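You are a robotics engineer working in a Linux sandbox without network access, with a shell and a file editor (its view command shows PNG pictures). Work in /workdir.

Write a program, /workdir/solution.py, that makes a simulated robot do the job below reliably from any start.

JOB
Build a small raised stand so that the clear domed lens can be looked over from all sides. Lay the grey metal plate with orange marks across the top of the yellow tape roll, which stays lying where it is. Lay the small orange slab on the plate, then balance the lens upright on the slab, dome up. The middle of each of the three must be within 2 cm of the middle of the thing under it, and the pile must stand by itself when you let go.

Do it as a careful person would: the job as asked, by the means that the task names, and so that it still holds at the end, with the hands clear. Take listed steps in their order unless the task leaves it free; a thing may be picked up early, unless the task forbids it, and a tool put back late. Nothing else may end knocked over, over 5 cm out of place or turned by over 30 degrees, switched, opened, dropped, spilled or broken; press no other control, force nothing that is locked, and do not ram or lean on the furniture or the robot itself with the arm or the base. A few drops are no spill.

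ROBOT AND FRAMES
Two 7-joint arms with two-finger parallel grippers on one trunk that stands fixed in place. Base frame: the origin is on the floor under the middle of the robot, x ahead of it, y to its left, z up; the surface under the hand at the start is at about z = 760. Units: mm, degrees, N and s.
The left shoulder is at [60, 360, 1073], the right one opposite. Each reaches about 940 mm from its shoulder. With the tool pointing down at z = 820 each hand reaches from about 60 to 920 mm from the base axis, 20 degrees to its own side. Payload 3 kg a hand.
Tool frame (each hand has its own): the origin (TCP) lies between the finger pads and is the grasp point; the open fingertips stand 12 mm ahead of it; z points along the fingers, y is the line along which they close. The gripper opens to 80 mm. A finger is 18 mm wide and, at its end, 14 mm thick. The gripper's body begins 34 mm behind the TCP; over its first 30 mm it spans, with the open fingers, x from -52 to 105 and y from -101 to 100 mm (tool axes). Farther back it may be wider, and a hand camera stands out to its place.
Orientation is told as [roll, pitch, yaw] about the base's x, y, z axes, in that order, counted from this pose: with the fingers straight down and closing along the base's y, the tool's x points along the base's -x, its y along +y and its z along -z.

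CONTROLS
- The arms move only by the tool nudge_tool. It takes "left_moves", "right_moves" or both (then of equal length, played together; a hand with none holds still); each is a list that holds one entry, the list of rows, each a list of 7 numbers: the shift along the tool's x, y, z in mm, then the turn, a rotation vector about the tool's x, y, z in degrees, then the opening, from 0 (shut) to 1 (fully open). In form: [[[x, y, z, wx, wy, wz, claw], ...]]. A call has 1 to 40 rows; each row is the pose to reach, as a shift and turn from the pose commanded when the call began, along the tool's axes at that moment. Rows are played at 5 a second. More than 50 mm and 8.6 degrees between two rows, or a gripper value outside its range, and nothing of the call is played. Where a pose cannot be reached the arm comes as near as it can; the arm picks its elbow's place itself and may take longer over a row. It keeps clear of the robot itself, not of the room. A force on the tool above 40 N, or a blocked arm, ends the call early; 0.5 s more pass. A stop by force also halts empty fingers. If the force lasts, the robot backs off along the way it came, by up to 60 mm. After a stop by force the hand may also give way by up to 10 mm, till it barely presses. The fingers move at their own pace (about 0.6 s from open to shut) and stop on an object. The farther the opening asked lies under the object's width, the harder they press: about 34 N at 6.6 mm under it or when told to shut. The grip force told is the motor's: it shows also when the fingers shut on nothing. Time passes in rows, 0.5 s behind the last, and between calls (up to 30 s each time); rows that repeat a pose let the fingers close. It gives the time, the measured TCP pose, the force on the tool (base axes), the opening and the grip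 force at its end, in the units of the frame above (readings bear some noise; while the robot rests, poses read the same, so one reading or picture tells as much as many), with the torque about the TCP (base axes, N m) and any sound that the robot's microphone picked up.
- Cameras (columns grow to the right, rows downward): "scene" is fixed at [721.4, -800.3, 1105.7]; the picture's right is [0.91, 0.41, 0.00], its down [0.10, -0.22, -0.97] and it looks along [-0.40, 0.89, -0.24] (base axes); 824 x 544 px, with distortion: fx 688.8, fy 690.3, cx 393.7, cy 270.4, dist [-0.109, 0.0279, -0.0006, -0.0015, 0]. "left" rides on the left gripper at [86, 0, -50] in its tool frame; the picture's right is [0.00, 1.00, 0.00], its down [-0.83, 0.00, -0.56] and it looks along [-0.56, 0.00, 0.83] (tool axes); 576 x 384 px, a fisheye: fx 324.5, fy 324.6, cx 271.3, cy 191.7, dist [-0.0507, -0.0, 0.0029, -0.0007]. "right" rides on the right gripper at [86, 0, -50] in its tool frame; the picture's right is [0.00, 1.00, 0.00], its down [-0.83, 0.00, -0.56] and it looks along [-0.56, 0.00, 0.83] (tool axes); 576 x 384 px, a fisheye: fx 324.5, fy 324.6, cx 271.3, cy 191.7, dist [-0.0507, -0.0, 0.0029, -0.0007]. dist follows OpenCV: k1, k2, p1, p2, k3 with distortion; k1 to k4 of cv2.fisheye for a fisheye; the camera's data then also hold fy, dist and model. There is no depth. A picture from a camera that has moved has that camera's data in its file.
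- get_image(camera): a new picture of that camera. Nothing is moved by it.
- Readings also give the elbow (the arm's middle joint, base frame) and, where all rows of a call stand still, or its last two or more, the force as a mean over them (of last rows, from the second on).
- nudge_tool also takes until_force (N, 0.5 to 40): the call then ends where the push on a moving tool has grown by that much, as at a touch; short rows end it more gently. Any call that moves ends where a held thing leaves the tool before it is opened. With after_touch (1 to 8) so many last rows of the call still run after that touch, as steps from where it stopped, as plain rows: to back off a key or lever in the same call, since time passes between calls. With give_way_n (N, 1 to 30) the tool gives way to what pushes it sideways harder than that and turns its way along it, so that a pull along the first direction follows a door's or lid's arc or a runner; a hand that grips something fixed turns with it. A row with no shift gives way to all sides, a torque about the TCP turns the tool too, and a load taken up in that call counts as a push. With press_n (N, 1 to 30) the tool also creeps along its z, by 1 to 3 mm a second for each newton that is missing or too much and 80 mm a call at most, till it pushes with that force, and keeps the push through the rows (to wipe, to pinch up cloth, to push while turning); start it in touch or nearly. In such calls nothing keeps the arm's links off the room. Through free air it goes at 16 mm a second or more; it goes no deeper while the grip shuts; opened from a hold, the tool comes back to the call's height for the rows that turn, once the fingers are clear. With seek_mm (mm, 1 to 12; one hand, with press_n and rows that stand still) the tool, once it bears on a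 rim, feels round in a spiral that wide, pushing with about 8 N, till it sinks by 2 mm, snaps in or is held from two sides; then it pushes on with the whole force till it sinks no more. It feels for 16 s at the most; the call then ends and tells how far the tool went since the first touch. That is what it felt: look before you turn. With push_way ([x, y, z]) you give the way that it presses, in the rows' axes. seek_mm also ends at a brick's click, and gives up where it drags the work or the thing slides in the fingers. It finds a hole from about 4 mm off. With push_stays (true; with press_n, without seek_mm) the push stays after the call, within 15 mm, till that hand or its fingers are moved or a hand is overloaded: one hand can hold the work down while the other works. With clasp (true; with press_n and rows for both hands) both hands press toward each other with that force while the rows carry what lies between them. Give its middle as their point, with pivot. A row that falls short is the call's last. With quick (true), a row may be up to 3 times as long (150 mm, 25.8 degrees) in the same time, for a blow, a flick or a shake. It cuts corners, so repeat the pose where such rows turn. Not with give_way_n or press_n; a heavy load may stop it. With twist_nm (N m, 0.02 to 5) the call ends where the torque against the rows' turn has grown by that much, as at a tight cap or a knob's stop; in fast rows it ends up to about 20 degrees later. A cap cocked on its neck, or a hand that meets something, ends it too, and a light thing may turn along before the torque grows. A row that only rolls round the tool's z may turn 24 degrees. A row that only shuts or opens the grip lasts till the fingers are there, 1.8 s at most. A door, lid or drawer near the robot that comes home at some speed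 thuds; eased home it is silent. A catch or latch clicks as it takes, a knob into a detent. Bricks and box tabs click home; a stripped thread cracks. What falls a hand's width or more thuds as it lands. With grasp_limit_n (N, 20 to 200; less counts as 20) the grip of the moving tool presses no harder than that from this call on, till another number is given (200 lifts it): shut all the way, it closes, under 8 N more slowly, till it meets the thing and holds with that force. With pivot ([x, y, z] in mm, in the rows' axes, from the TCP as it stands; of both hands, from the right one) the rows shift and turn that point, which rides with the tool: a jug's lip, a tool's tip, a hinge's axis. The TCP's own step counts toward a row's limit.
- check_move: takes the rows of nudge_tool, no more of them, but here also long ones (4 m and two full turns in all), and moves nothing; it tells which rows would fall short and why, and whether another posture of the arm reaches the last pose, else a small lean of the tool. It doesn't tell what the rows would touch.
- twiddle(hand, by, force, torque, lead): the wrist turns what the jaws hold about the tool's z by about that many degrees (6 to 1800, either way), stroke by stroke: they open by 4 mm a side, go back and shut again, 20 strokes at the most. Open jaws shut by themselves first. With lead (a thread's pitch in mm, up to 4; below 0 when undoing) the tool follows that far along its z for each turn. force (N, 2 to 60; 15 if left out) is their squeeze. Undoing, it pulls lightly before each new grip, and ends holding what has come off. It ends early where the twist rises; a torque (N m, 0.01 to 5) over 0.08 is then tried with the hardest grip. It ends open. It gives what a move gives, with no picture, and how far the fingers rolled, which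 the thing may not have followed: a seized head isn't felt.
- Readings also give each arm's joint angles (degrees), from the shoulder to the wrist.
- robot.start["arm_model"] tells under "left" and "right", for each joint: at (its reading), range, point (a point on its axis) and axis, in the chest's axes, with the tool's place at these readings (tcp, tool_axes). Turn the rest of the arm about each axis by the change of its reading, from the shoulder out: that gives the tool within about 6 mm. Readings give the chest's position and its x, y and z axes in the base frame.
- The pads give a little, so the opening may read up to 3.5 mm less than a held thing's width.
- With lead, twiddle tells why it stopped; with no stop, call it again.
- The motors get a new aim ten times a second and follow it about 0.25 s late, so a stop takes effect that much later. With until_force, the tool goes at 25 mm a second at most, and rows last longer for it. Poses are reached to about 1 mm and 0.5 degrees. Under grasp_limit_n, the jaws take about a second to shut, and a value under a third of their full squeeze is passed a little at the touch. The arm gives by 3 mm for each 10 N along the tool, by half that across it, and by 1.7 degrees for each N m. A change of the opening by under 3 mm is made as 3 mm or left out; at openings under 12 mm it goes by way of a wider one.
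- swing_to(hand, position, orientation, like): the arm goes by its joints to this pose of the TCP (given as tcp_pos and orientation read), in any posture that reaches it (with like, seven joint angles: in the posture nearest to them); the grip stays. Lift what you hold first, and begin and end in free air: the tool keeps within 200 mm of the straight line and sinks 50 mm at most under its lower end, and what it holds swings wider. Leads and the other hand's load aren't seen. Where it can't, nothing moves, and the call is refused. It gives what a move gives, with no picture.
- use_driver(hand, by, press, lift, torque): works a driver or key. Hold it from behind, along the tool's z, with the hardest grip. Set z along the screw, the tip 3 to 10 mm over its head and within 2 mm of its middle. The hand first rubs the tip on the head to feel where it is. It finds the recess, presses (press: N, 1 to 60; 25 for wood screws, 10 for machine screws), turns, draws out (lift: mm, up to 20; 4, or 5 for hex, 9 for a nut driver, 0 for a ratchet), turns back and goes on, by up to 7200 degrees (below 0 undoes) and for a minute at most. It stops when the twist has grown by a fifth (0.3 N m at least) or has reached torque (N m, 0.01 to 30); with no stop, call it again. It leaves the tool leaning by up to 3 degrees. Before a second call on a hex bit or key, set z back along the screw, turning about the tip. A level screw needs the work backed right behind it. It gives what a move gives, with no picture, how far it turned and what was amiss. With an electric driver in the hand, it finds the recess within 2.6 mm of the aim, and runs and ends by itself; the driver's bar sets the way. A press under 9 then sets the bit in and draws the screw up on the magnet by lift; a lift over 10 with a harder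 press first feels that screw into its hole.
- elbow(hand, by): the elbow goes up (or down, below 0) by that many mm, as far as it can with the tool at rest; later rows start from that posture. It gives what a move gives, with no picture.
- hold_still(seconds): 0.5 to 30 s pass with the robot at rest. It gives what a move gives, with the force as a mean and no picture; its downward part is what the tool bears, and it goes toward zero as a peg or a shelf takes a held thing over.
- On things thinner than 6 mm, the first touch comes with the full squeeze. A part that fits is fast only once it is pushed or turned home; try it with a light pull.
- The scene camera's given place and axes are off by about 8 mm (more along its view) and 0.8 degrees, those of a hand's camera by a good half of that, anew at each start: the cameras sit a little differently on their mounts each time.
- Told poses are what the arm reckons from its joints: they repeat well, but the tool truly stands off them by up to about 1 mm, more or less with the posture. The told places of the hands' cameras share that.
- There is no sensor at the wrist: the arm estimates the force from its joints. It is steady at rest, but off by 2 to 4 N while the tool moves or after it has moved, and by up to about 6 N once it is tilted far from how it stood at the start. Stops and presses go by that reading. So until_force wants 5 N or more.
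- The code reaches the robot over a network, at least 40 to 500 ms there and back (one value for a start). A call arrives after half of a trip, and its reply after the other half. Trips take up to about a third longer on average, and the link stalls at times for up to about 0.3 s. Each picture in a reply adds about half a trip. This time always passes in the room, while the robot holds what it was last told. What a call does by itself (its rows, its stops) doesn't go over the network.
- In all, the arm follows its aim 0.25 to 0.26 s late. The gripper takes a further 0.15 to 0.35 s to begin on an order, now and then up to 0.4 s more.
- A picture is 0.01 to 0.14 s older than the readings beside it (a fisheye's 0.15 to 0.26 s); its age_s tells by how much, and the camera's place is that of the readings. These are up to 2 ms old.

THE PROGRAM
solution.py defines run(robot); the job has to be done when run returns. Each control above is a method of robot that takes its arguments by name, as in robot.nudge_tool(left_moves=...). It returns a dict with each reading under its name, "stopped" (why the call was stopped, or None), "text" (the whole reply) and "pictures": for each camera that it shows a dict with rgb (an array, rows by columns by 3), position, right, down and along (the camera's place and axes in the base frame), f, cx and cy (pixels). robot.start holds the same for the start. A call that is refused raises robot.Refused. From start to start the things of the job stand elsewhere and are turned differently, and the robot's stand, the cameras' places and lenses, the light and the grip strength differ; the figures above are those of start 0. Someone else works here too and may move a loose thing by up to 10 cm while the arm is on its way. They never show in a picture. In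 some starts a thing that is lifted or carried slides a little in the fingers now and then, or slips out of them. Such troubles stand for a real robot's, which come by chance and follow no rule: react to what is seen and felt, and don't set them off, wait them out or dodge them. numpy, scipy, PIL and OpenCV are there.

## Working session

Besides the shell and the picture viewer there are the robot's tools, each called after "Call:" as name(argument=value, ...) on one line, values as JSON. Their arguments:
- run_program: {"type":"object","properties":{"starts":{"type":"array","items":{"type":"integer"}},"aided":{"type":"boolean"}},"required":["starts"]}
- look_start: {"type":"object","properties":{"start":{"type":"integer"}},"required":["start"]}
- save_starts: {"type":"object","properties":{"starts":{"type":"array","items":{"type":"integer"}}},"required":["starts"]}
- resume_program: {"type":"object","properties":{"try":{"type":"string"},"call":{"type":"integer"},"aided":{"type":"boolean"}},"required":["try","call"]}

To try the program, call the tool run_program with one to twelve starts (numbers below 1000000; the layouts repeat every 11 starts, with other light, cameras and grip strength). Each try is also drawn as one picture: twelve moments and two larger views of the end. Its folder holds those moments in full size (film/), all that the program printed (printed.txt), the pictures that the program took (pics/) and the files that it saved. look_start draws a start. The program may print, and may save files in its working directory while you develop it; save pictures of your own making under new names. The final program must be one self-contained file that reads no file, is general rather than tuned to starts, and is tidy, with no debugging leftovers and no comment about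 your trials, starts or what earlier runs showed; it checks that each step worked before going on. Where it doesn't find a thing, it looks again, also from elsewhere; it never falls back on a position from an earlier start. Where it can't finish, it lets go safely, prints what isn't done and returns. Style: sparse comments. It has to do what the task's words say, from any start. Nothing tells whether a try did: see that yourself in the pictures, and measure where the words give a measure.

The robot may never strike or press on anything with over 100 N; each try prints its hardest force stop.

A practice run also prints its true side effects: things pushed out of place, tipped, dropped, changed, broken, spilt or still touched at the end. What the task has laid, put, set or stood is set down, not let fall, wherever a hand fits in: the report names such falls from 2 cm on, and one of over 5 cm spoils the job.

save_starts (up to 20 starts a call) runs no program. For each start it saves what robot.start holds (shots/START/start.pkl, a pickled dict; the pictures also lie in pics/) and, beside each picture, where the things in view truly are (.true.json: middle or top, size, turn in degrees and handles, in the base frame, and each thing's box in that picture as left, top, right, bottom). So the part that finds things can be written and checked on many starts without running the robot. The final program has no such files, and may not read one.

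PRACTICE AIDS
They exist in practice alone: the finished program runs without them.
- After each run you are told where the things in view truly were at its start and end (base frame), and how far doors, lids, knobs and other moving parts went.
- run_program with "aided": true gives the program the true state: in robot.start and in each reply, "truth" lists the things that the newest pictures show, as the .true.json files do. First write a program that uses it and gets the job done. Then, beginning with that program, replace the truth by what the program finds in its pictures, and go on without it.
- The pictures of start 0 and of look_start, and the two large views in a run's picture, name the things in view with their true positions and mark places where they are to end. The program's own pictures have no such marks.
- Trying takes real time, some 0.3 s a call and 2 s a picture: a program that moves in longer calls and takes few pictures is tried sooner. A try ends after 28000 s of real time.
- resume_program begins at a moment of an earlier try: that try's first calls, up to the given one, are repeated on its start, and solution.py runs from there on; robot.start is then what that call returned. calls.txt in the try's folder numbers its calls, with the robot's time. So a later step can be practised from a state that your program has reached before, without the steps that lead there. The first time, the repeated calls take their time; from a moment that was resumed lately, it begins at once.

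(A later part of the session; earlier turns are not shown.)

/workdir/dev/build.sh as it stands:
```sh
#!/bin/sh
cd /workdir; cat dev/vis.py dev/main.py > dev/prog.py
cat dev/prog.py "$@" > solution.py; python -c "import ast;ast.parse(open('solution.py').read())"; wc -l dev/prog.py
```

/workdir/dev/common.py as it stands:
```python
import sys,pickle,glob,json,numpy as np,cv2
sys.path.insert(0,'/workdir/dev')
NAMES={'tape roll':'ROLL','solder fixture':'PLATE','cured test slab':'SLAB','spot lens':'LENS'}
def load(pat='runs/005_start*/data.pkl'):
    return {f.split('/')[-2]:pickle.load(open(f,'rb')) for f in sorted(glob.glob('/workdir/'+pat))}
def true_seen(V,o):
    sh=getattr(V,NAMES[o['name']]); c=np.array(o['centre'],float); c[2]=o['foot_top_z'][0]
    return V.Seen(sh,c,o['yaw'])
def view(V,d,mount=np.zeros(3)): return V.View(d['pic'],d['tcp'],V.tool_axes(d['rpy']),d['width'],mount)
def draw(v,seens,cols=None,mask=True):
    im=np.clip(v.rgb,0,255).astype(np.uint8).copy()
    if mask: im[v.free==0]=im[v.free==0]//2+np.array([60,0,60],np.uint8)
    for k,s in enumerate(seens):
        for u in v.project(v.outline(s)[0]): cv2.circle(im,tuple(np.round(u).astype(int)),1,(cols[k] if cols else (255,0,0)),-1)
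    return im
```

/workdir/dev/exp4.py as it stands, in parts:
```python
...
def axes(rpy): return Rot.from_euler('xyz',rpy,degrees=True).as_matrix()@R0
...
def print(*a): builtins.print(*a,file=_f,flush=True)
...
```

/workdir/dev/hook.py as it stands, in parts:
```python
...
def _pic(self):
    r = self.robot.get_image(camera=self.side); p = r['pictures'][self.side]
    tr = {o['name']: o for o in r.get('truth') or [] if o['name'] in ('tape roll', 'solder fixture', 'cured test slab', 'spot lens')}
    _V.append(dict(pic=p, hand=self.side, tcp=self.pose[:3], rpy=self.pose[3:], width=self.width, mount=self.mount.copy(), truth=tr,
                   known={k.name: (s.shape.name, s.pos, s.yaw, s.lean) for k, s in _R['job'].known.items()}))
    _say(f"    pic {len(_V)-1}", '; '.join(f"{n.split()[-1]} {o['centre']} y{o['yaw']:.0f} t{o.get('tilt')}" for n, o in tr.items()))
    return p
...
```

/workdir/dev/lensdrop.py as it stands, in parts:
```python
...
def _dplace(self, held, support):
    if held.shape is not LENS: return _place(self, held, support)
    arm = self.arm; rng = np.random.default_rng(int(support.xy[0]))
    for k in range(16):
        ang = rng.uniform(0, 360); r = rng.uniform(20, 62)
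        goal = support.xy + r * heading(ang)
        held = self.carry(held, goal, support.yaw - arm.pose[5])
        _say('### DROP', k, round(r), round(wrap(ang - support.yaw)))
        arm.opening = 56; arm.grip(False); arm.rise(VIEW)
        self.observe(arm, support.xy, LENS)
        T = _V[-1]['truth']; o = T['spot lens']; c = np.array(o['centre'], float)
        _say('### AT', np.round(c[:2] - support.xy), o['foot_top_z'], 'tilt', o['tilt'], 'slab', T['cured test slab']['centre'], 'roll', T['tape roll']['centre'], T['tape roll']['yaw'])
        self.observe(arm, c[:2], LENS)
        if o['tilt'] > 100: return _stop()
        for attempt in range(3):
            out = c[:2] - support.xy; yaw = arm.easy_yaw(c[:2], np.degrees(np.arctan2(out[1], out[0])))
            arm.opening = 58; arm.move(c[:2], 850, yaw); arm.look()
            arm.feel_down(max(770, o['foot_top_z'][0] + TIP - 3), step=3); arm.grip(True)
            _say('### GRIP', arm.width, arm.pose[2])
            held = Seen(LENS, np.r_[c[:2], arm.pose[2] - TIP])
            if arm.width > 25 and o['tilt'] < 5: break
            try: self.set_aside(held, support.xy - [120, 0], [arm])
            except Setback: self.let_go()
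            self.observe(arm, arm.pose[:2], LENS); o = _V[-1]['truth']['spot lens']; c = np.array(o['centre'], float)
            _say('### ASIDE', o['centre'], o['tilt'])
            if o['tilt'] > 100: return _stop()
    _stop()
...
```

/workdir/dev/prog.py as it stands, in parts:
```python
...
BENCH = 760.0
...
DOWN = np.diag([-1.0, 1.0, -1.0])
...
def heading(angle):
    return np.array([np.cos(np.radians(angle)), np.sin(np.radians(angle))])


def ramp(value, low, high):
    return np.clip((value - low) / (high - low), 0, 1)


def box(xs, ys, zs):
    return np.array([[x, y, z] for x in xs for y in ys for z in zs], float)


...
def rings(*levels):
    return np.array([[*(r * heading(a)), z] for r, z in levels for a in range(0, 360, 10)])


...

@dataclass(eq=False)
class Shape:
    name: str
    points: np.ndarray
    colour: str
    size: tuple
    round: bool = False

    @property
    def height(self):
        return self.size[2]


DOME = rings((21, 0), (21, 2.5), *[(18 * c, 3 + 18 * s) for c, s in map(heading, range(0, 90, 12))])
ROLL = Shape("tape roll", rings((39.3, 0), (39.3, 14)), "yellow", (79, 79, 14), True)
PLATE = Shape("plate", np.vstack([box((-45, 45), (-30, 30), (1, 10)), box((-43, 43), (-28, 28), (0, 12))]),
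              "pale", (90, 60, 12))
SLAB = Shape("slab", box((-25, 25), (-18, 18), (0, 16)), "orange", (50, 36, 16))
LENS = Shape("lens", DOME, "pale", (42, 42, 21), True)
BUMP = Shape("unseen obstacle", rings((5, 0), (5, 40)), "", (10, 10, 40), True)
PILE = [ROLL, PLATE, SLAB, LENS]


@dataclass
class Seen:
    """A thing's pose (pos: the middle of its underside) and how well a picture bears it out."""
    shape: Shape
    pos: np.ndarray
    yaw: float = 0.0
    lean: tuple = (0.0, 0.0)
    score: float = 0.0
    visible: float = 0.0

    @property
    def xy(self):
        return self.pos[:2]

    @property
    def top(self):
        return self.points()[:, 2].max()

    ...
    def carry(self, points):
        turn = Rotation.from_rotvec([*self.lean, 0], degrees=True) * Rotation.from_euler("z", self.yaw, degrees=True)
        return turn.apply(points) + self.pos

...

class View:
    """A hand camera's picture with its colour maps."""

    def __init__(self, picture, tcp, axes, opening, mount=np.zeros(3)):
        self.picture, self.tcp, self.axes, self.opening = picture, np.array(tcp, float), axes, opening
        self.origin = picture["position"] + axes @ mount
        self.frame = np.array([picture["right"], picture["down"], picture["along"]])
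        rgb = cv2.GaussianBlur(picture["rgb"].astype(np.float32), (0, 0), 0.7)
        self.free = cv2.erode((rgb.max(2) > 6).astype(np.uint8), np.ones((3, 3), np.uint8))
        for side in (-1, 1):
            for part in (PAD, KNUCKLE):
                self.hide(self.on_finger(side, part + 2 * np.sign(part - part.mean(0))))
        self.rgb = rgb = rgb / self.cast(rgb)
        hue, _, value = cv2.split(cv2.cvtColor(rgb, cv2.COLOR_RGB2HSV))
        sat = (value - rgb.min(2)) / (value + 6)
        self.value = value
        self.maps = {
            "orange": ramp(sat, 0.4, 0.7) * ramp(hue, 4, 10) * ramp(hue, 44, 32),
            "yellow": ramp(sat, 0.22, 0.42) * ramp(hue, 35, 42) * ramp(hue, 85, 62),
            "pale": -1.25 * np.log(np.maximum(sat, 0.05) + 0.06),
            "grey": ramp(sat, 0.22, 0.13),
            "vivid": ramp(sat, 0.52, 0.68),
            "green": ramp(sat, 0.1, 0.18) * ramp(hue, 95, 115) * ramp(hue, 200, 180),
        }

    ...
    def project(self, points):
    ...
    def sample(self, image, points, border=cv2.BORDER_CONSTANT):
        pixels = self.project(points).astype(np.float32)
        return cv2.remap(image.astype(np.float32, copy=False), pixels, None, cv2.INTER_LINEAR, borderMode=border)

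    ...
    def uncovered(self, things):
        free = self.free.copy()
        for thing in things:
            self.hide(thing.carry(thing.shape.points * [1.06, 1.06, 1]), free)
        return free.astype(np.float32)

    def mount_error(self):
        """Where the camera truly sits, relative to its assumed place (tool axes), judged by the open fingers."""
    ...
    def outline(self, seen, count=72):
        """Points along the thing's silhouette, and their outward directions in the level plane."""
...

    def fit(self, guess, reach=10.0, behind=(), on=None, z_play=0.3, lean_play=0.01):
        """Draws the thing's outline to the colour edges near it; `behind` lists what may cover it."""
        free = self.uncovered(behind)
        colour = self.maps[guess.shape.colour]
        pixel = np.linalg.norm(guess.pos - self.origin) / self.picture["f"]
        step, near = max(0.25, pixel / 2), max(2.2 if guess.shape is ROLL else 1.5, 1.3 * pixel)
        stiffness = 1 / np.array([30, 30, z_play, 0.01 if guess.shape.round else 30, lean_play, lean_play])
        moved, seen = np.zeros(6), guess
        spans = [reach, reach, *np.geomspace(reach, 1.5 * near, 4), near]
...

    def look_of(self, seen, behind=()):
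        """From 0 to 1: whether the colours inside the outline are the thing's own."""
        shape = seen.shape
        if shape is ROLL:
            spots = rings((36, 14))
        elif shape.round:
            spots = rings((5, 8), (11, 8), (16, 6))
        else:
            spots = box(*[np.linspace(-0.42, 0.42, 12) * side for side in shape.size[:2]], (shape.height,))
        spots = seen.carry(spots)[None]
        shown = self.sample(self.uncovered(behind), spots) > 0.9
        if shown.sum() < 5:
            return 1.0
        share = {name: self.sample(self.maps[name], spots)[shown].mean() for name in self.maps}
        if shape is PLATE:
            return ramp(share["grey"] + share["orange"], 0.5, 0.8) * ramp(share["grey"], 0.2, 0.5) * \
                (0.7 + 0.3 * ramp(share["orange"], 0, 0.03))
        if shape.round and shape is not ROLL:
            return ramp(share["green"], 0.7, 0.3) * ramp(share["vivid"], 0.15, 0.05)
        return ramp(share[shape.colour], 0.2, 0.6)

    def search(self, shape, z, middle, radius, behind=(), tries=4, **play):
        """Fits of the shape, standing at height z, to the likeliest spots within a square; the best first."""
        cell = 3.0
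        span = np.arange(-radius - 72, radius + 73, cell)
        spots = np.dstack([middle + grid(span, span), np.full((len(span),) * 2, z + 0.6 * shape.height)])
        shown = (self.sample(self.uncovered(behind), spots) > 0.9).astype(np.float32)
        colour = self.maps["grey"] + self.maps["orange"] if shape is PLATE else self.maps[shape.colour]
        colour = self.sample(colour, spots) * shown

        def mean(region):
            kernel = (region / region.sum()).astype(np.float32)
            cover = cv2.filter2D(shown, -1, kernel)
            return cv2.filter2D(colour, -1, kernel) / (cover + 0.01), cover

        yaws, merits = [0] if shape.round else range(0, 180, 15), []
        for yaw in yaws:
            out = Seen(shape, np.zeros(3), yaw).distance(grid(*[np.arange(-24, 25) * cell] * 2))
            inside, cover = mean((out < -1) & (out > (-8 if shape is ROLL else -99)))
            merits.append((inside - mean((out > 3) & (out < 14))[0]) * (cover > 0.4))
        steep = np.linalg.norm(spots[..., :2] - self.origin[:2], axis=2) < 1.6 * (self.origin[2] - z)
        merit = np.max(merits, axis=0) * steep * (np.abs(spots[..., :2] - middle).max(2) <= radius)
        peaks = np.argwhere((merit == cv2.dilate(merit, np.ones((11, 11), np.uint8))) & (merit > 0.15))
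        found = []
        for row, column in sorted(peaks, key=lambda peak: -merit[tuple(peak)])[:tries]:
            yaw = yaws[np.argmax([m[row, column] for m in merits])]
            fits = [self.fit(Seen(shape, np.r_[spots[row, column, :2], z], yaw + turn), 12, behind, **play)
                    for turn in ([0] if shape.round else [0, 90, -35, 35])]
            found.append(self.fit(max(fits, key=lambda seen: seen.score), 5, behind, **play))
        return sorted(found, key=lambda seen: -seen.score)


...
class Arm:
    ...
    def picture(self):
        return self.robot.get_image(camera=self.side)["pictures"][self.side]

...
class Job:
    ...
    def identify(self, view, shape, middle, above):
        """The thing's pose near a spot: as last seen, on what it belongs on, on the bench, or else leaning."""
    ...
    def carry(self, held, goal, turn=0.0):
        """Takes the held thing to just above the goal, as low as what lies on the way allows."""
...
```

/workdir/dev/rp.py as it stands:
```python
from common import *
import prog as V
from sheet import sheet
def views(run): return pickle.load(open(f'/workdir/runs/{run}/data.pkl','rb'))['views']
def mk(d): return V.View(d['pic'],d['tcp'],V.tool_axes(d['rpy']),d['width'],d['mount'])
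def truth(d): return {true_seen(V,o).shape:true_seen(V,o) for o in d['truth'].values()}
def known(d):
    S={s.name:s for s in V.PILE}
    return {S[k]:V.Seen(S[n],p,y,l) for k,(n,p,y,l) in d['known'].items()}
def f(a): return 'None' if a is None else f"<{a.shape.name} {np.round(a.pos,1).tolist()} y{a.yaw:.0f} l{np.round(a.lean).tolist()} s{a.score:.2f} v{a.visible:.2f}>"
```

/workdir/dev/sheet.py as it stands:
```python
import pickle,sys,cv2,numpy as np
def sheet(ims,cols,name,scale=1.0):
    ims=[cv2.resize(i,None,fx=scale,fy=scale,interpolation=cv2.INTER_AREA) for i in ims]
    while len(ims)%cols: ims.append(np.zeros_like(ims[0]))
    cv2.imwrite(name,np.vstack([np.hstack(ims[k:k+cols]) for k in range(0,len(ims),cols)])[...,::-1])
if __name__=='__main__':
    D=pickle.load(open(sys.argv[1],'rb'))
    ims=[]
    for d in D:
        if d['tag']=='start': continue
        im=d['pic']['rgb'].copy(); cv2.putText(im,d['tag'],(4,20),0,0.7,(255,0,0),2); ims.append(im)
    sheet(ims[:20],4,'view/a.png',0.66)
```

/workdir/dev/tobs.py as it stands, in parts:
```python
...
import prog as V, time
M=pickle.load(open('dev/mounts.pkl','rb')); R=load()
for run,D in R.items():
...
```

```bash
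cd /workdir && cat >> dev/rp.py <<'EOF'
def from_pics(run,name,width=80,mount=np.zeros(3)):
    p=json.load(open(f'/workdir/runs/{run}/pics/{name}.json')); p={k:np.array(v) if isinstance(v,list) else v for k,v in p.items()}
    p['rgb']=cv2.imread(f'/workdir/runs/{run}/pics/{name}.png')[...,::-1].copy()
    y=p['right']; z=-0.56*p['down']+0.83*p['along']; z/=np.linalg.norm(z); x=np.cross(y,z); A=np.c_[x,y,z]
    return V.View(p,p['position']-A@[86,0,-50],A,width,mount)
def crop(v,c,r=70,s=3,im=None):
    u=np.round(v.project(np.array(c,float))).astype(int); im=v.picture['rgb'] if im is None else im
    im=cv2.copyMakeBorder(im,r+100,r+100,r+100,r+100,cv2.BORDER_CONSTANT); u=np.clip(u,-100,[676,484])+100
    return cv2.resize(im[u[1]:u[1]+2*r,u[0]:u[0]+2*r],None,fx=s,fy=s,interpolation=cv2.INTER_CUBIC)
EOF
cat > /tmp/a.py <<'EOF'
import sys; sys.path.insert(0,'/workdir/dev')
from rp import *
run='012_start57'
m=np.zeros(3)
for _ in range(2): m=m+from_pics(run,'008_right',80,m).mount_error()[0]
print(m)
ims=[]
for n in ['057_right','079_right','081_right']:
    v=from_pics(run,n,80,m); print(v.tcp)
    job=V.Job.__new__(V.Job); job.known={V.ROLL:V.Seen(V.ROLL,np.array([667,-44,760.])),V.PLATE:V.Seen(V.PLATE,np.array([665,-44,774.])),V.SLAB:V.Seen(V.SLAB,np.array([665,-43,786.])),V.LENS:V.Seen(V.LENS,np.array([668,-43,802.]))}
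    sight={}
    for sh in reversed(V.PILE):
        s=job.identify(v,sh,v.tcp[:2],list(sight.values())); print('  ',f(s), '| direct', f(v.fit(job.known[sh],10,list(sight.values()))))
        if s: sight[sh]=s
    ims+=[crop(v,[666,-44,790]),crop(v,[666,-44,790],im=draw(v,list(sight.values())))]
sheet(ims[0::2]+ims[1::2],3,'view/a.png')
EOF
python /tmp/a.py
```

```text
[ 1.02264222 -2.54466283 -2.40988947]
[666.38387062 -44.89335761 890.83831647]
   None | direct <lens [670.8, -40.3, 802.0] y-0 l[0.0, 0.0] s0.00 v1.00>
   <slab [664.6, -42.6, 785.9] y-0 l[-0.0, 0.0] s0.91 v1.00> | direct <slab [664.5, -42.6, 786.0] y-0 l[-0.0, 0.0] s0.91 v1.00>
   <plate [664.9, -43.6, 774.0] y-0 l[-0.0, 0.0] s1.00 v1.00> | direct <plate [664.9, -43.6, 774.0] y-0 l[-0.0, 0.0] s1.00 v1.00>
   <tape roll [667.7, -43.9, 760.1] y-0 l[0.0, -0.0] s1.00 v0.31> | direct <tape roll [667.7, -43.9, 760.1] y-0 l[0.0, -0.0] s1.00 v0.31>
[667.34999296 -43.71239368 891.69876879]
   <lens [677.0, -38.4, 792.9] y-0 l[20.0, -22.0] s0.75 v0.12> | direct <lens [670.4, -41.9, 802.0] y0 l[0.0, -0.0] s0.57 v1.00>
   None | direct <slab [665.6, -42.5, 786.0] y0 l[0.0, 0.0] s0.69 v0.56>
   <plate [666.0, -43.4, 774.0] y-0 l[0.0, -0.0] s1.00 v0.81> | direct <plate [666.0, -43.4, 774.0] y-0 l[0.0, -0.0] s1.00 v0.81>
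   <tape roll [668.2, -44.1, 760.1] y-0 l[0.0, -0.0] s1.00 v0.29> | direct <tape roll [668.2, -44.1, 760.1] y-0 l[0.0, -0.0] s1.00 v0.29>
[667.47211296 -43.77489952 890.56057424]
   <lens [676.8, -38.6, 791.7] y-0 l[19.0, -22.0] s0.83 v0.14> | direct <lens [669.7, -42.1, 802.0] y0 l[0.0, -0.0] s0.57 v1.00>
   <slab [665.0, -42.8, 786.0] y0 l[0.0, 0.0] s0.71 v0.56> | direct <slab [665.0, -42.8, 786.0] y0 l[0.0, 0.0] s0.71 v0.56>
   <plate [665.2, -43.7, 774.0] y-0 l[0.0, 0.0] s1.00 v0.85> | direct <plate [665.2, -43.7, 774.0] y-0 l[0.0, 0.0] s1.00 v0.85>
   <tape roll [666.8, -44.4, 760.1] y-0 l[0.0, -0.0] s1.00 v0.28> | direct <tape roll [666.8, -44.4, 760.1] y-0 l[0.0, -0.0] s1.00 v0.28>
```

View /workdir/view/a.png

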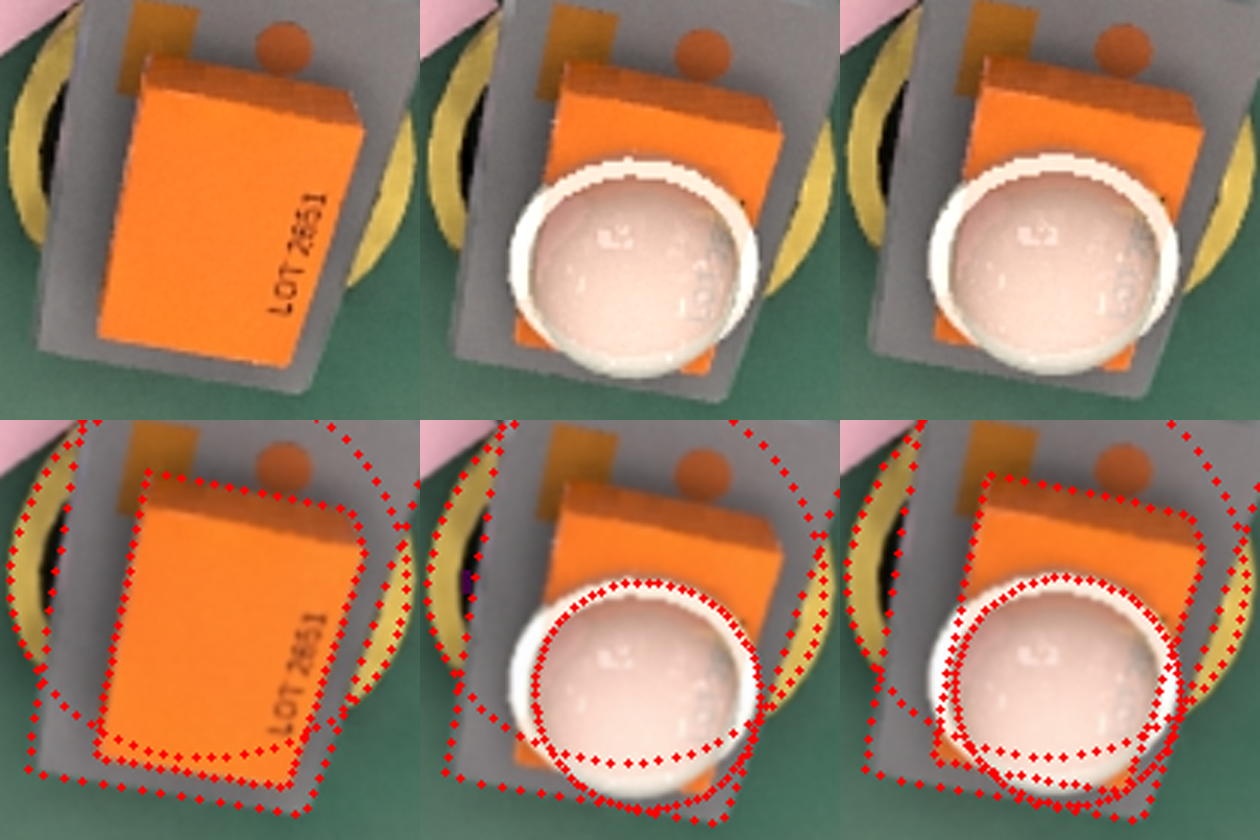

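```bash
cd /workdir && for s in 35 36 43; do tail -4 runs/011_start$s/calls.txt; grep -E "pic 1[89]|###" runs/011_start$s/log.txt | cut -c1-260; tail -3 runs/011_start$s/log.txt | cut -c1-120; done
python - <<'EOF'
import pickle
D=pickle.load(open('/workdir/runs/011_start35/data.pkl','rb'))['views']
print(D[-1]['truth']['spot lens'])
EOF
```

```text
67 89.0 s nudge_tool
68 89.1 s get_image
69 91.0 s nudge_tool
70 95.4 s nudge_tool
### DROP 0 21 -131
    pic 18 fixture [664.0, -43.0, 780.0] y180 t0; roll [667.0, -43.0, 767.0] y107 t0; slab [661.0, -44.0, 794.0] y179 t0; lens [693.0, 37.0, 772.0] y-107 t134
### AT [34. 81.] [745.0, 798.0] tilt 134 slab [661.0, -44.0, 794.0] roll [667.0, -43.0, 767.0] 107.0
    pic 19 fixture [664.0, -43.0, 780.0] y180 t0; roll [667.0, -43.0, 767.0] y107 t0; slab [661.0, -44.0, 794.0] y179 t0; lens [693.0, 37.0, 772.0] y-107 t134
> let_go []
    t91.0 r [692.7, 36.0, 999.9, -0.2, 0.3, 15.5] w79.6 F[-0.4, -0.6, 0.2] 
    t95.4 r [352.1, -500.3, 1079.2, 0.0, -0.2, 0.1] w79.6 F[-1.2, -0.2, 0.5] 
67 96.2 s nudge_tool
68 96.4 s get_image
69 98.5 s nudge_tool
70 101.0 s nudge_tool
### DROP 0 46 166
    pic 18 fixture [498.0, -112.0, 780.0] y-180 t0; roll [500.0, -112.0, 767.0] y75 t0; slab [499.0, -111.0, 794.0] y-179 t0; lens [400.0, -113.0, 770.0] y-55 t164
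### AT [-97.  -2.] [752.0, 788.0] tilt 164 slab [499.0, -111.0, 794.0] roll [500.0, -112.0, 767.0] 75.0
    pic 19 fixture [498.0, -112.0, 780.0] y-180 t0; roll [500.0, -112.0, 767.0] y75 t0; slab [499.0, -111.0, 794.0] y-179 t0; lens [400.0, -113.0, 770.0] y-55 t164
> let_go []
    t98.5 r [399.1, -112.8, 1001.2, 0.2, -0.1, 18.9] w79.6 F[0.3, 0.2, -1.3] 
    t101.0 r [349.4, -499.3, 1080.1, 0.3, 0.0, 0.1] w79.6 F[-1.2, 0.5, -0.3] 
67 97.8 s nudge_tool
68 98.0 s get_image
69 100.0 s nudge_tool
70 104.1 s nudge_tool
### DROP 0 54 -11
    pic 18 fixture [568.0, -26.0, 780.0] y-180 t0; roll [569.0, -25.0, 767.0] y-79 t0; slab [569.0, -27.0, 794.0] y0 t0; lens [668.0, -35.0, 770.0] y90 t164
### AT [102.  -7.] [754.0, 786.0] tilt 164 slab [569.0, -27.0, 794.0] roll [569.0, -25.0, 767.0] -79.0
    pic 19 fixture [568.0, -26.0, 780.0] y-180 t0; roll [569.0, -25.0, 767.0] y-79 t0; slab [569.0, -27.0, 794.0] y0 t0; lens [668.0, -35.0, 770.0] y90 t164
> let_go []
    t100.0 r [667.0, -36.1, 999.0, 0.0, 0.0, 12.5] w79.9 F[0.8, -0.3, -0.4] 
    t104.1 r [348.9, -498.3, 1079.4, 0.0, 0.0, -0.2] w79.9 F[-1.2, 1.2, -1.8] 
{'name': 'spot lens', 'centre': [693.0, 37.0, 772.0], 'size': [42.0, 42.0, 21.0], 'yaw': -107.0, 'tilt': 134, 'foot_top_z': [745.0, 798.0]}
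```

```bash
cd /workdir && cat > dev/mkset.py <<'EOF'
# final-pile pictures with true poses -> dev/final.pkl
from rp import *
import os,re
END={50:[(412,-196),(410,-195,179),(411,-195,179),(409,-195)],51:[(564,-223),(561,-224,177),(558,-225,176),(556,-226)],
52:[(445,13),(443,12,180),(443,13,0),(443,12)],53:[(566,-285),(565,-286,180),(566,-286,181),(567,-285)],54:[(570,-26),(567,-26,180),(563,-26,0),(563,-25)],
55:[(695,58),(692,58,180),(692,59,0),(694,60)],56:[(572,-161),(570,-161,3),(571,-161,3),(571,-162)],57:[(667,-44),(665,-44,0),(665,-43,1),(668,-43)],
58:[(501,-112),(497,-112,0),(498,-113,-1),(498,-113)],59:[(761,40),(759,39,0),(758,40,0),(760,40)],60:[(615,61),(613,60,0),(614,59,0),(614,59)]}
N=['tape roll','solder fixture','cured test slab','spot lens']; Z=[760,774,786,802]; H=[14,12,16,21]
out=[]
for s,E in END.items():
    run=f'012_start{s}'; names=sorted(x[:-5] for x in os.listdir(f'runs/{run}/pics') if x.endswith('json'))
    n='079_right' if s==57 else names[-1]; hand=n.split('_')[1]
    m=np.zeros(3); first=[x for x in names if x.endswith(hand)][1]
    for _ in range(2): m=m+from_pics(run,first,80,m).mount_error()[0]
    v=from_pics(run,n,80,m)
    rpy=V.Rotation.from_matrix(v.axes@V.DOWN.T).as_euler('xyz',degrees=True)
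    tr={k:dict(name=k,centre=[e[0],e[1],z+h/2],yaw=e[2] if len(e)>2 else 0,tilt=0,foot_top_z=[z,z+h]) for k,e,z,h in zip(N,E,Z,H)}
    out.append(dict(run=run,pic=v.picture,hand=hand,tcp=v.tcp,rpy=rpy,width=80,mount=m,truth=tr))
M=pickle.load(open('dev/mounts.pkl','rb'))
for run,D in load().items():
    d=[d for d in D if d['tag'].startswith('done')][-1]; out.append(dict(d,run=run,mount=M[run,d['hand']]))
for r in sorted(glob.glob('runs/00[78]_*')):
    d=views(r[5:])[-1]; out.append(dict(d,run=r[5:]))
pickle.dump(out,open('dev/final.pkl','wb'))
ims=[]
for d in out:
    v=mk(d); im=crop(v,d['truth']['spot lens']['centre'],r=60,s=1.5); cv2.putText(im,d['run'][-2:],(2,14),0,0.5,(255,0,0),2); ims.append(im)
sheet(ims,7,'view/a.png')
EOF
python dev/mkset.py
```

```text
(no output)
```

View /workdir/view/a.png

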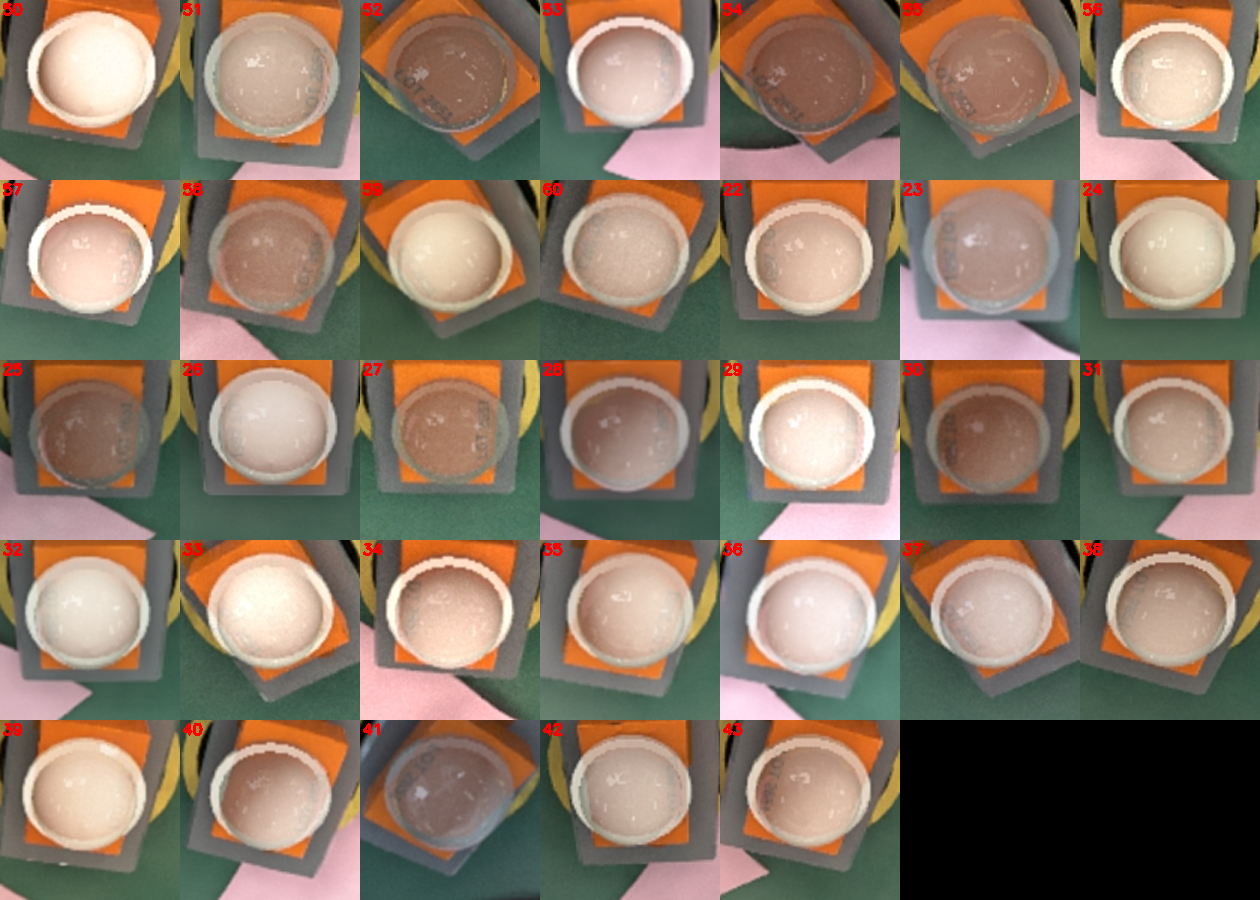

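```bash
cd /workdir && cp dev/vis.py dev/vis_v1.py && cp dev/main.py dev/main_v1.py && cp dev/prog.py dev/prog_v1.py && python - <<'EOF'
import re
s=open('dev/vis.py').read()

old=s[s.index('@dataclass(eq=False)\nclass Shape'):s.index('class View:')]
new='''@dataclass(eq=False)
class Shape:
    name: str
    points: np.ndarray
    colour: str
    size: tuple
    round: bool = False

    @property
    def height(self):
        return self.size[2]

    def at(self, xy, z=BENCH, yaw=0.0, lean=(0, 0)):
        """The shape with its middle over a spot and its lowest point at height z."""
        turn = Rotation.from_euler("z", yaw, degrees=True) * Rotation.from_rotvec([*lean, 0], degrees=True)
        seen = Seen(self, np.zeros(3), turn)
        return replace(seen, pos=np.r_[xy - seen.xy, z - seen.bottom])


DOME = rings((21, 0), (21, 2.5), *[(18 * c, 3 + 18 * s) for c, s in map(heading, range(0, 90, 12))])
ROLL = Shape("tape roll", rings((39.3, 0), (39.3, 14)), "yellow", (79, 79, 14), True)
PLATE = Shape("plate", np.vstack([box((-45, 45), (-30, 30), (1, 10)), box((-43, 43), (-28, 28), (0, 12))]),
              "pale", (90, 60, 12))
SLAB = Shape("slab", box((-25, 25), (-18, 18), (0, 16)), "orange", (50, 36, 16))
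LENS = Shape("lens", DOME, "pale", (42, 42, 21), True)
BUMP = Shape("unseen obstacle", rings((5, 0), (5, 40)), "", (10, 10, 40), True)
PILE = [ROLL, PLATE, SLAB, LENS]


@dataclass
class Seen:
    """A thing's pose (pos: the middle of its underside) and how well a picture bears it out."""
    shape: Shape
    pos: np.ndarray
    turn: Rotation
    score: float = 0.0
    visible: float = 0.0

    @property
    def xy(self):
        return self.placed([0, 0, 2 if self.shape is LENS else self.shape.height / 2])[:2]

    @property
    def top(self):
        return self.points()[:, 2].max()

    @property
    def bottom(self):
        return self.points()[:, 2].min()

    @property
    def yaw(self):
        axes = self.turn.as_matrix()
        return np.degrees(np.arctan2(axes[1, 0] - axes[0, 1], axes[0, 0] + axes[1, 1]))

    @property
    def up(self):
        return self.turn.apply([0, 0, 1])

    @property
    def lean(self):
        return np.degrees(np.arccos(np.clip(self.up[2], -1, 1)))

    @property
    def flat(self):
        return self.lean < 4

    def placed(self, points):
        return self.turn.apply(points) + self.pos

    def points(self):
        return self.placed(self.shape.points)

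    def distance(self, spots):
        """How far spots of the level plane lie outside the footprint (below 0: inside)."""
        ways = heading(self.yaw + np.arange(0, 360, 15))
        return (spots @ ways - (self.points()[:, :2] @ ways).max(0)).max(-1)


'''
s=s.replace(old,new)
s=s.replace('thing.carry(','thing.placed(').replace('seen.carry(','seen.placed(')
s=s.replace('''            "grey": ramp''','''            "milky": 1.6 * np.log(rgb.min(2) + 40),
            "grey": ramp''')
old=s[s.index('    def fit(self'):s.index('    def look_of')]
new='''    def fit(self, guess, reach=10.0, behind=(), z_play=0.3, lean_play=0.01):
        """Draws the thing's outline to the colour edges near it; `behind` lists what may cover it."""
        free, shape = self.uncovered(behind), guess.shape
        raised = shape is LENS and guess.bottom > BENCH + 10
        colours = [self.maps[name] for name in [shape.colour] + ["milky"] * int(raised)]
        pixel = np.linalg.norm(guess.pos - self.origin) / self.picture["f"]
        step, near = max(0.25, pixel / 2), max(2.2 if shape is ROLL else 1.5, 1.3 * pixel)
        stiffness = 1 / np.array([30, 30, z_play, lean_play, lean_play, lean_play if shape.round else 30])
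        kernel = np.array([[1, 1, 1, 0, 0, 0, -1, -1, -1]], np.float32) / 3
        moved, seen = np.zeros(6), guess
        spans = [reach, reach, *np.geomspace(reach, 1.5 * near, 4), near]
        for k, span in enumerate(spans):
            points, normals = self.outline(seen)
            n = int(np.ceil(span / step))
            offsets = np.arange(-n - 4, n + 5) * step
            probes = points[:, None] + offsets[:, None] * np.c_[normals, np.zeros(len(normals))][:, None]
            clear = cv2.erode(self.sample(free, probes), np.ones((1, 9), np.uint8))[:, 4:-4] > 0.9
            drop = np.max([cv2.filter2D(self.sample(colour, probes), -1, kernel) for colour in colours], axis=0)
            drop, offsets = drop[:, 4:-4] * clear, offsets[4:-4]
            best = np.argmax(drop * np.exp(-0.5 * (offsets / span) ** 2), axis=1)
            strength, gap, shown = ramp(drop[np.arange(len(best)), best], 0.15, 0.45), offsets[best], clear[:, n]
            if k == len(spans) - 1 or np.count_nonzero(strength) < 8:
                break
            rays = points - self.origin
            outward = np.c_[normals, -(normals * rays[:, :2]).sum(1) / rays[:, 2]]
            slope = np.c_[outward, np.radians(np.cross(points - seen.pos, outward))]
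            change = np.zeros(6)
            for _ in range(3):
                weight = strength / (1 + ((gap - slope @ change) / (0.3 * span)) ** 2) / 3
                change = np.linalg.solve(slope.T * weight @ slope + np.diag(stiffness ** 2),
                                         slope.T * weight @ gap - stiffness ** 2 * moved)
            moved += change
            seen = Seen(shape, seen.pos + change[:3], Rotation.from_rotvec(change[3:], degrees=True) * seen.turn)
        counted = shown
        if raised:
            # Clear glass may show no edge against the grey plate, so those stretches don't count against it.
            counted = shown & (self.sample(self.maps["grey"], probes[:, None, n + 8])[:, 0] < 0.5)
        agree = strength * (np.abs(gap) < near)
        score = agree[counted].sum() / max(counted.sum(), 12) * self.look_of(seen, behind)
        return replace(seen, score=score, visible=shown.mean())

'''
s=s.replace(old,new)
s=s.replace('out = Seen(shape, np.zeros(3), yaw).distance','out = shape.at(np.zeros(2), z, yaw).distance')
s=s.replace('self.fit(Seen(shape, np.r_[spots[row, column, :2], z], yaw + turn), 12, behind, **play)','self.fit(shape.at(spots[row, column, :2], z, yaw + turn), 12, behind)')
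s=s.replace('5, behind, **play))','5, behind))').replace('tries=4, **play)','tries=4)')
open('dev/vis.py','w').write(s)
EOF
cat dev/vis.py dev/main.py > dev/prog.py
python - <<'EOF'
s=open('/workdir/dev/common.py').read()
s=s.replace("return V.Seen(sh,c,o['yaw'])","return sh.at(c[:2],c[2],o['yaw'])")
open('/workdir/dev/common.py','w').write(s)
s=open('/workdir/dev/rp.py').read()
s=s.replace("l{np.round(a.lean).tolist()}","l{a.lean:.0f}")
open('/workdir/dev/rp.py','w').write(s)
EOF
cat > /tmp/a.py <<'EOF'
import sys; sys.path.insert(0,'/workdir/dev')
from rp import *
import time
for d in pickle.load(open('dev/final.pkl','rb')):
    v=mk(d); T=truth(d); sl=T[V.SLAB]; t0=time.time()
    a=v.fit(V.LENS.at(sl.xy,802),10); b=v.search(V.LENS,802,sl.xy,25); c=v.search(V.LENS,760,sl.xy,130)
    s=v.fit(sl,10,[a])
    print(d['run'][-2:],np.round(a.pos-T[V.LENS].pos,1),f'{a.score:.2f}','| search',f'{b[0].score:.2f} {np.round(b[0].pos-T[V.LENS].pos,1)}' if b else None,'| bench',f'{c[0].score:.2f}' if c else None,'| slab',np.round(s.pos-sl.pos,1),f'{s.score:.2f}/{s.visible:.2f} {time.time()-t0:.2f}s')
EOF
python /tmp/a.py
```

```text
50 [-1.5 -0.   0. ] 1.00 | search 1.00 [-1.5 -0.   0. ] | bench 0.67 | slab [-1.5 -0.2 -0. ] 0.88/0.57 0.09s
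51 [-0.1  0.2  0. ] 1.00 | search 1.00 [-0.1  0.2  0.1] | bench 0.30 | slab [-0.9  0.2  0. ] 0.81/0.60 0.11s
52 [-0.2 -0.  -0. ] 0.96 | search 0.96 [-0.1 -0.1 -0. ] | bench 0.14 | slab [ 0.2 -0.3 -0. ] 0.91/0.71 0.12s
53 [-0.7 -0.1  0. ] 1.00 | search 1.00 [-0.7 -0.   0. ] | bench 0.32 | slab [-1.2  0.5 -0. ] 0.89/0.50 0.11s
54 [-0.3 -1.3 -0. ] 0.95 | search 0.95 [-0.3 -1.3 -0. ] | bench 0.42 | slab [-0.5 -0.7  0. ] 0.79/0.60 0.11s
55 [1.  0.3 0. ] 0.98 | search 0.98 [1.  0.3 0. ] | bench 0.18 | slab [1.4 0.7 0. ] 0.86/0.51 0.11s
56 [-0.3  0.5 -0. ] 1.00 | search 1.00 [-0.3  0.5 -0. ] | bench 0.32 | slab [-0.7 -0.4 -0. ] 0.92/0.53 0.10s
57 [2.  0.2 0. ] 1.00 | search 1.00 [1.9 0.2 0. ] | bench 0.36 | slab [0.7 0.4 0. ] 0.80/0.46 0.10s
58 [ 0.   0.2 -0. ] 0.97 | search 0.97 [ 0.   0.2 -0. ] | bench 0.39 | slab [-0.   0.9 -0. ] 0.86/0.54 0.11s
59 [-0.1 -0.3  0. ] 1.00 | search 1.00 [-0.  -0.3  0.1] | bench 0.39 | slab [ 0.5 -0.4  0. ] 0.84/0.56 0.10s
60 [-1.1 -2.1 -0. ] 1.00 | search 1.00 [-1.1 -2.1 -0. ] | bench 0.32 | slab [-1.1 -1.8 -0. ] 0.82/0.56 0.10s
22 [ 0.8 -0.2  0. ] 1.00 | search 1.00 [ 0.8 -0.2  0.1] | bench 0.36 | slab [ 0.6 -0.4  0. ] 0.84/0.51 0.09s
23 [-1.6 -0.  -0. ] 0.98 | search 0.96 [-1.6  0.  -0. ] | bench 0.34 | slab [-1.4 -0.1 -0. ] 0.83/0.51 0.11s
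24 [-0.5  0.4 -0. ] 1.00 | search 1.00 [-0.5  0.4 -0.1] | bench 0.31 | slab [-0.6  0.2 -0. ] 0.87/0.53 0.09s
25 [-0.1 -0.1 -0. ] 0.89 | search 0.88 [-0.2 -0.  -0. ] | bench 0.18 | slab [ 0.2 -0.1 -0. ] 0.84/0.50 0.11s
26 [-3.5  0.6 -0.1] 1.00 | search 1.00 [-3.4  0.6 -0.1] | bench 0.29 | slab [-3.8 -0.1 -0. ] 0.83/0.56 0.10s
27 [-1.   0.6 -0. ] 0.90 | search 0.90 [-1.   0.4 -0. ] | bench 0.35 | slab [-1.9  0.6 -0. ] 0.81/0.53 0.11s
28 [-0.6 -2.  -0. ] 1.00 | search 1.00 [-0.6 -2.  -0.1] | bench 0.35 | slab [-1.2 -1.6 -0. ] 0.84/0.53 0.12s
29 [-0.   0.2 -0. ] 1.00 | search 1.00 [-0.1  0.3 -0. ] | bench 0.34 | slab [-0.6  0.1 -0. ] 0.86/0.56 0.10s
30 [ 1.8 -0.9 -0. ] 0.95 | search 0.95 [ 1.8 -0.9 -0.1] | bench 0.31 | slab [ 1.7 -1.2  0. ] 0.81/0.50 0.11s
31 [-1.7  0.3 -0. ] 1.00 | search 1.00 [-1.7  0.3 -0.1] | bench 0.40 | slab [-1.6  0.1 -0. ] 0.84/0.53 0.11s
32 [-1.4 -1.  -0. ] 1.00 | search 1.00 [-1.4 -1.  -0.1] | bench 0.28 | slab [-1.8 -1.4 -0. ] 0.82/0.54 0.11s
33 [-1.9  0.9 -0. ] 1.00 | search 1.00 [-1.9  0.9 -0. ] | bench 0.41 | slab [-1.5  0.9 -0. ] 0.83/0.60 0.09s
34 [-1.  -0.8 -0. ] 1.00 | search 1.00 [-1.  -0.8 -0.1] | bench 0.34 | slab [-1.  -0.2 -0. ] 0.88/0.53 0.11s
35 [-2.2 -0.  -0. ] 1.00 | search 1.00 [-2.2 -0.  -0. ] | bench 0.36 | slab [-2.5 -1.1 -0. ] 0.81/0.62 0.11s
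36 [-0.4  0.9  0. ] 1.00 | search 1.00 [-0.4  0.9  0. ] | bench 0.34 | slab [-0.   0.9 -0. ] 0.79/0.53 0.09s
37 [-1.   0.6 -0. ] 1.00 | search 1.00 [-1.   0.7 -0. ] | bench 0.40 | slab [-1.3  0.2 -0. ] 0.84/0.58 0.11s
38 [-1.9 -0.8 -0. ] 1.00 | search 1.00 [-1.9 -0.8 -0.1] | bench 0.38 | slab [-2.2 -1.9 -0. ] 0.82/0.54 0.11s
39 [-0.1 -2.  -0. ] 1.00 | search 1.00 [-0. -2. -0.] | bench 0.33 | slab [-0.5 -1.7 -0. ] 0.84/0.53 0.09s
40 [ 0.3 -0.3 -0. ] 1.00 | search 1.00 [ 0.4 -0.3 -0. ] | bench 0.30 | slab [ 0.5 -0.4 -0. ] 0.81/0.50 0.11s
41 [-0.8  0.2 -0. ] 0.99 | search 0.10 [-10.3 -11.9   0. ] | bench 0.21 | slab [-1.1 -0.1 -0. ] 0.79/0.62 0.11s
42 [-1.5  0.1 -0. ] 1.00 | search 1.00 [-1.5  0.1 -0. ] | bench 0.31 | slab [-1.8 -0.7 -0. ] 0.82/0.54 0.09s
43 [-1.7 -1.2 -0. ] 1.00 | search 1.00 [-1.7 -1.2 -0.1] | bench 0.41 | slab [-2.5 -1.6 -0. ] 0.76/0.54 0.11s
```

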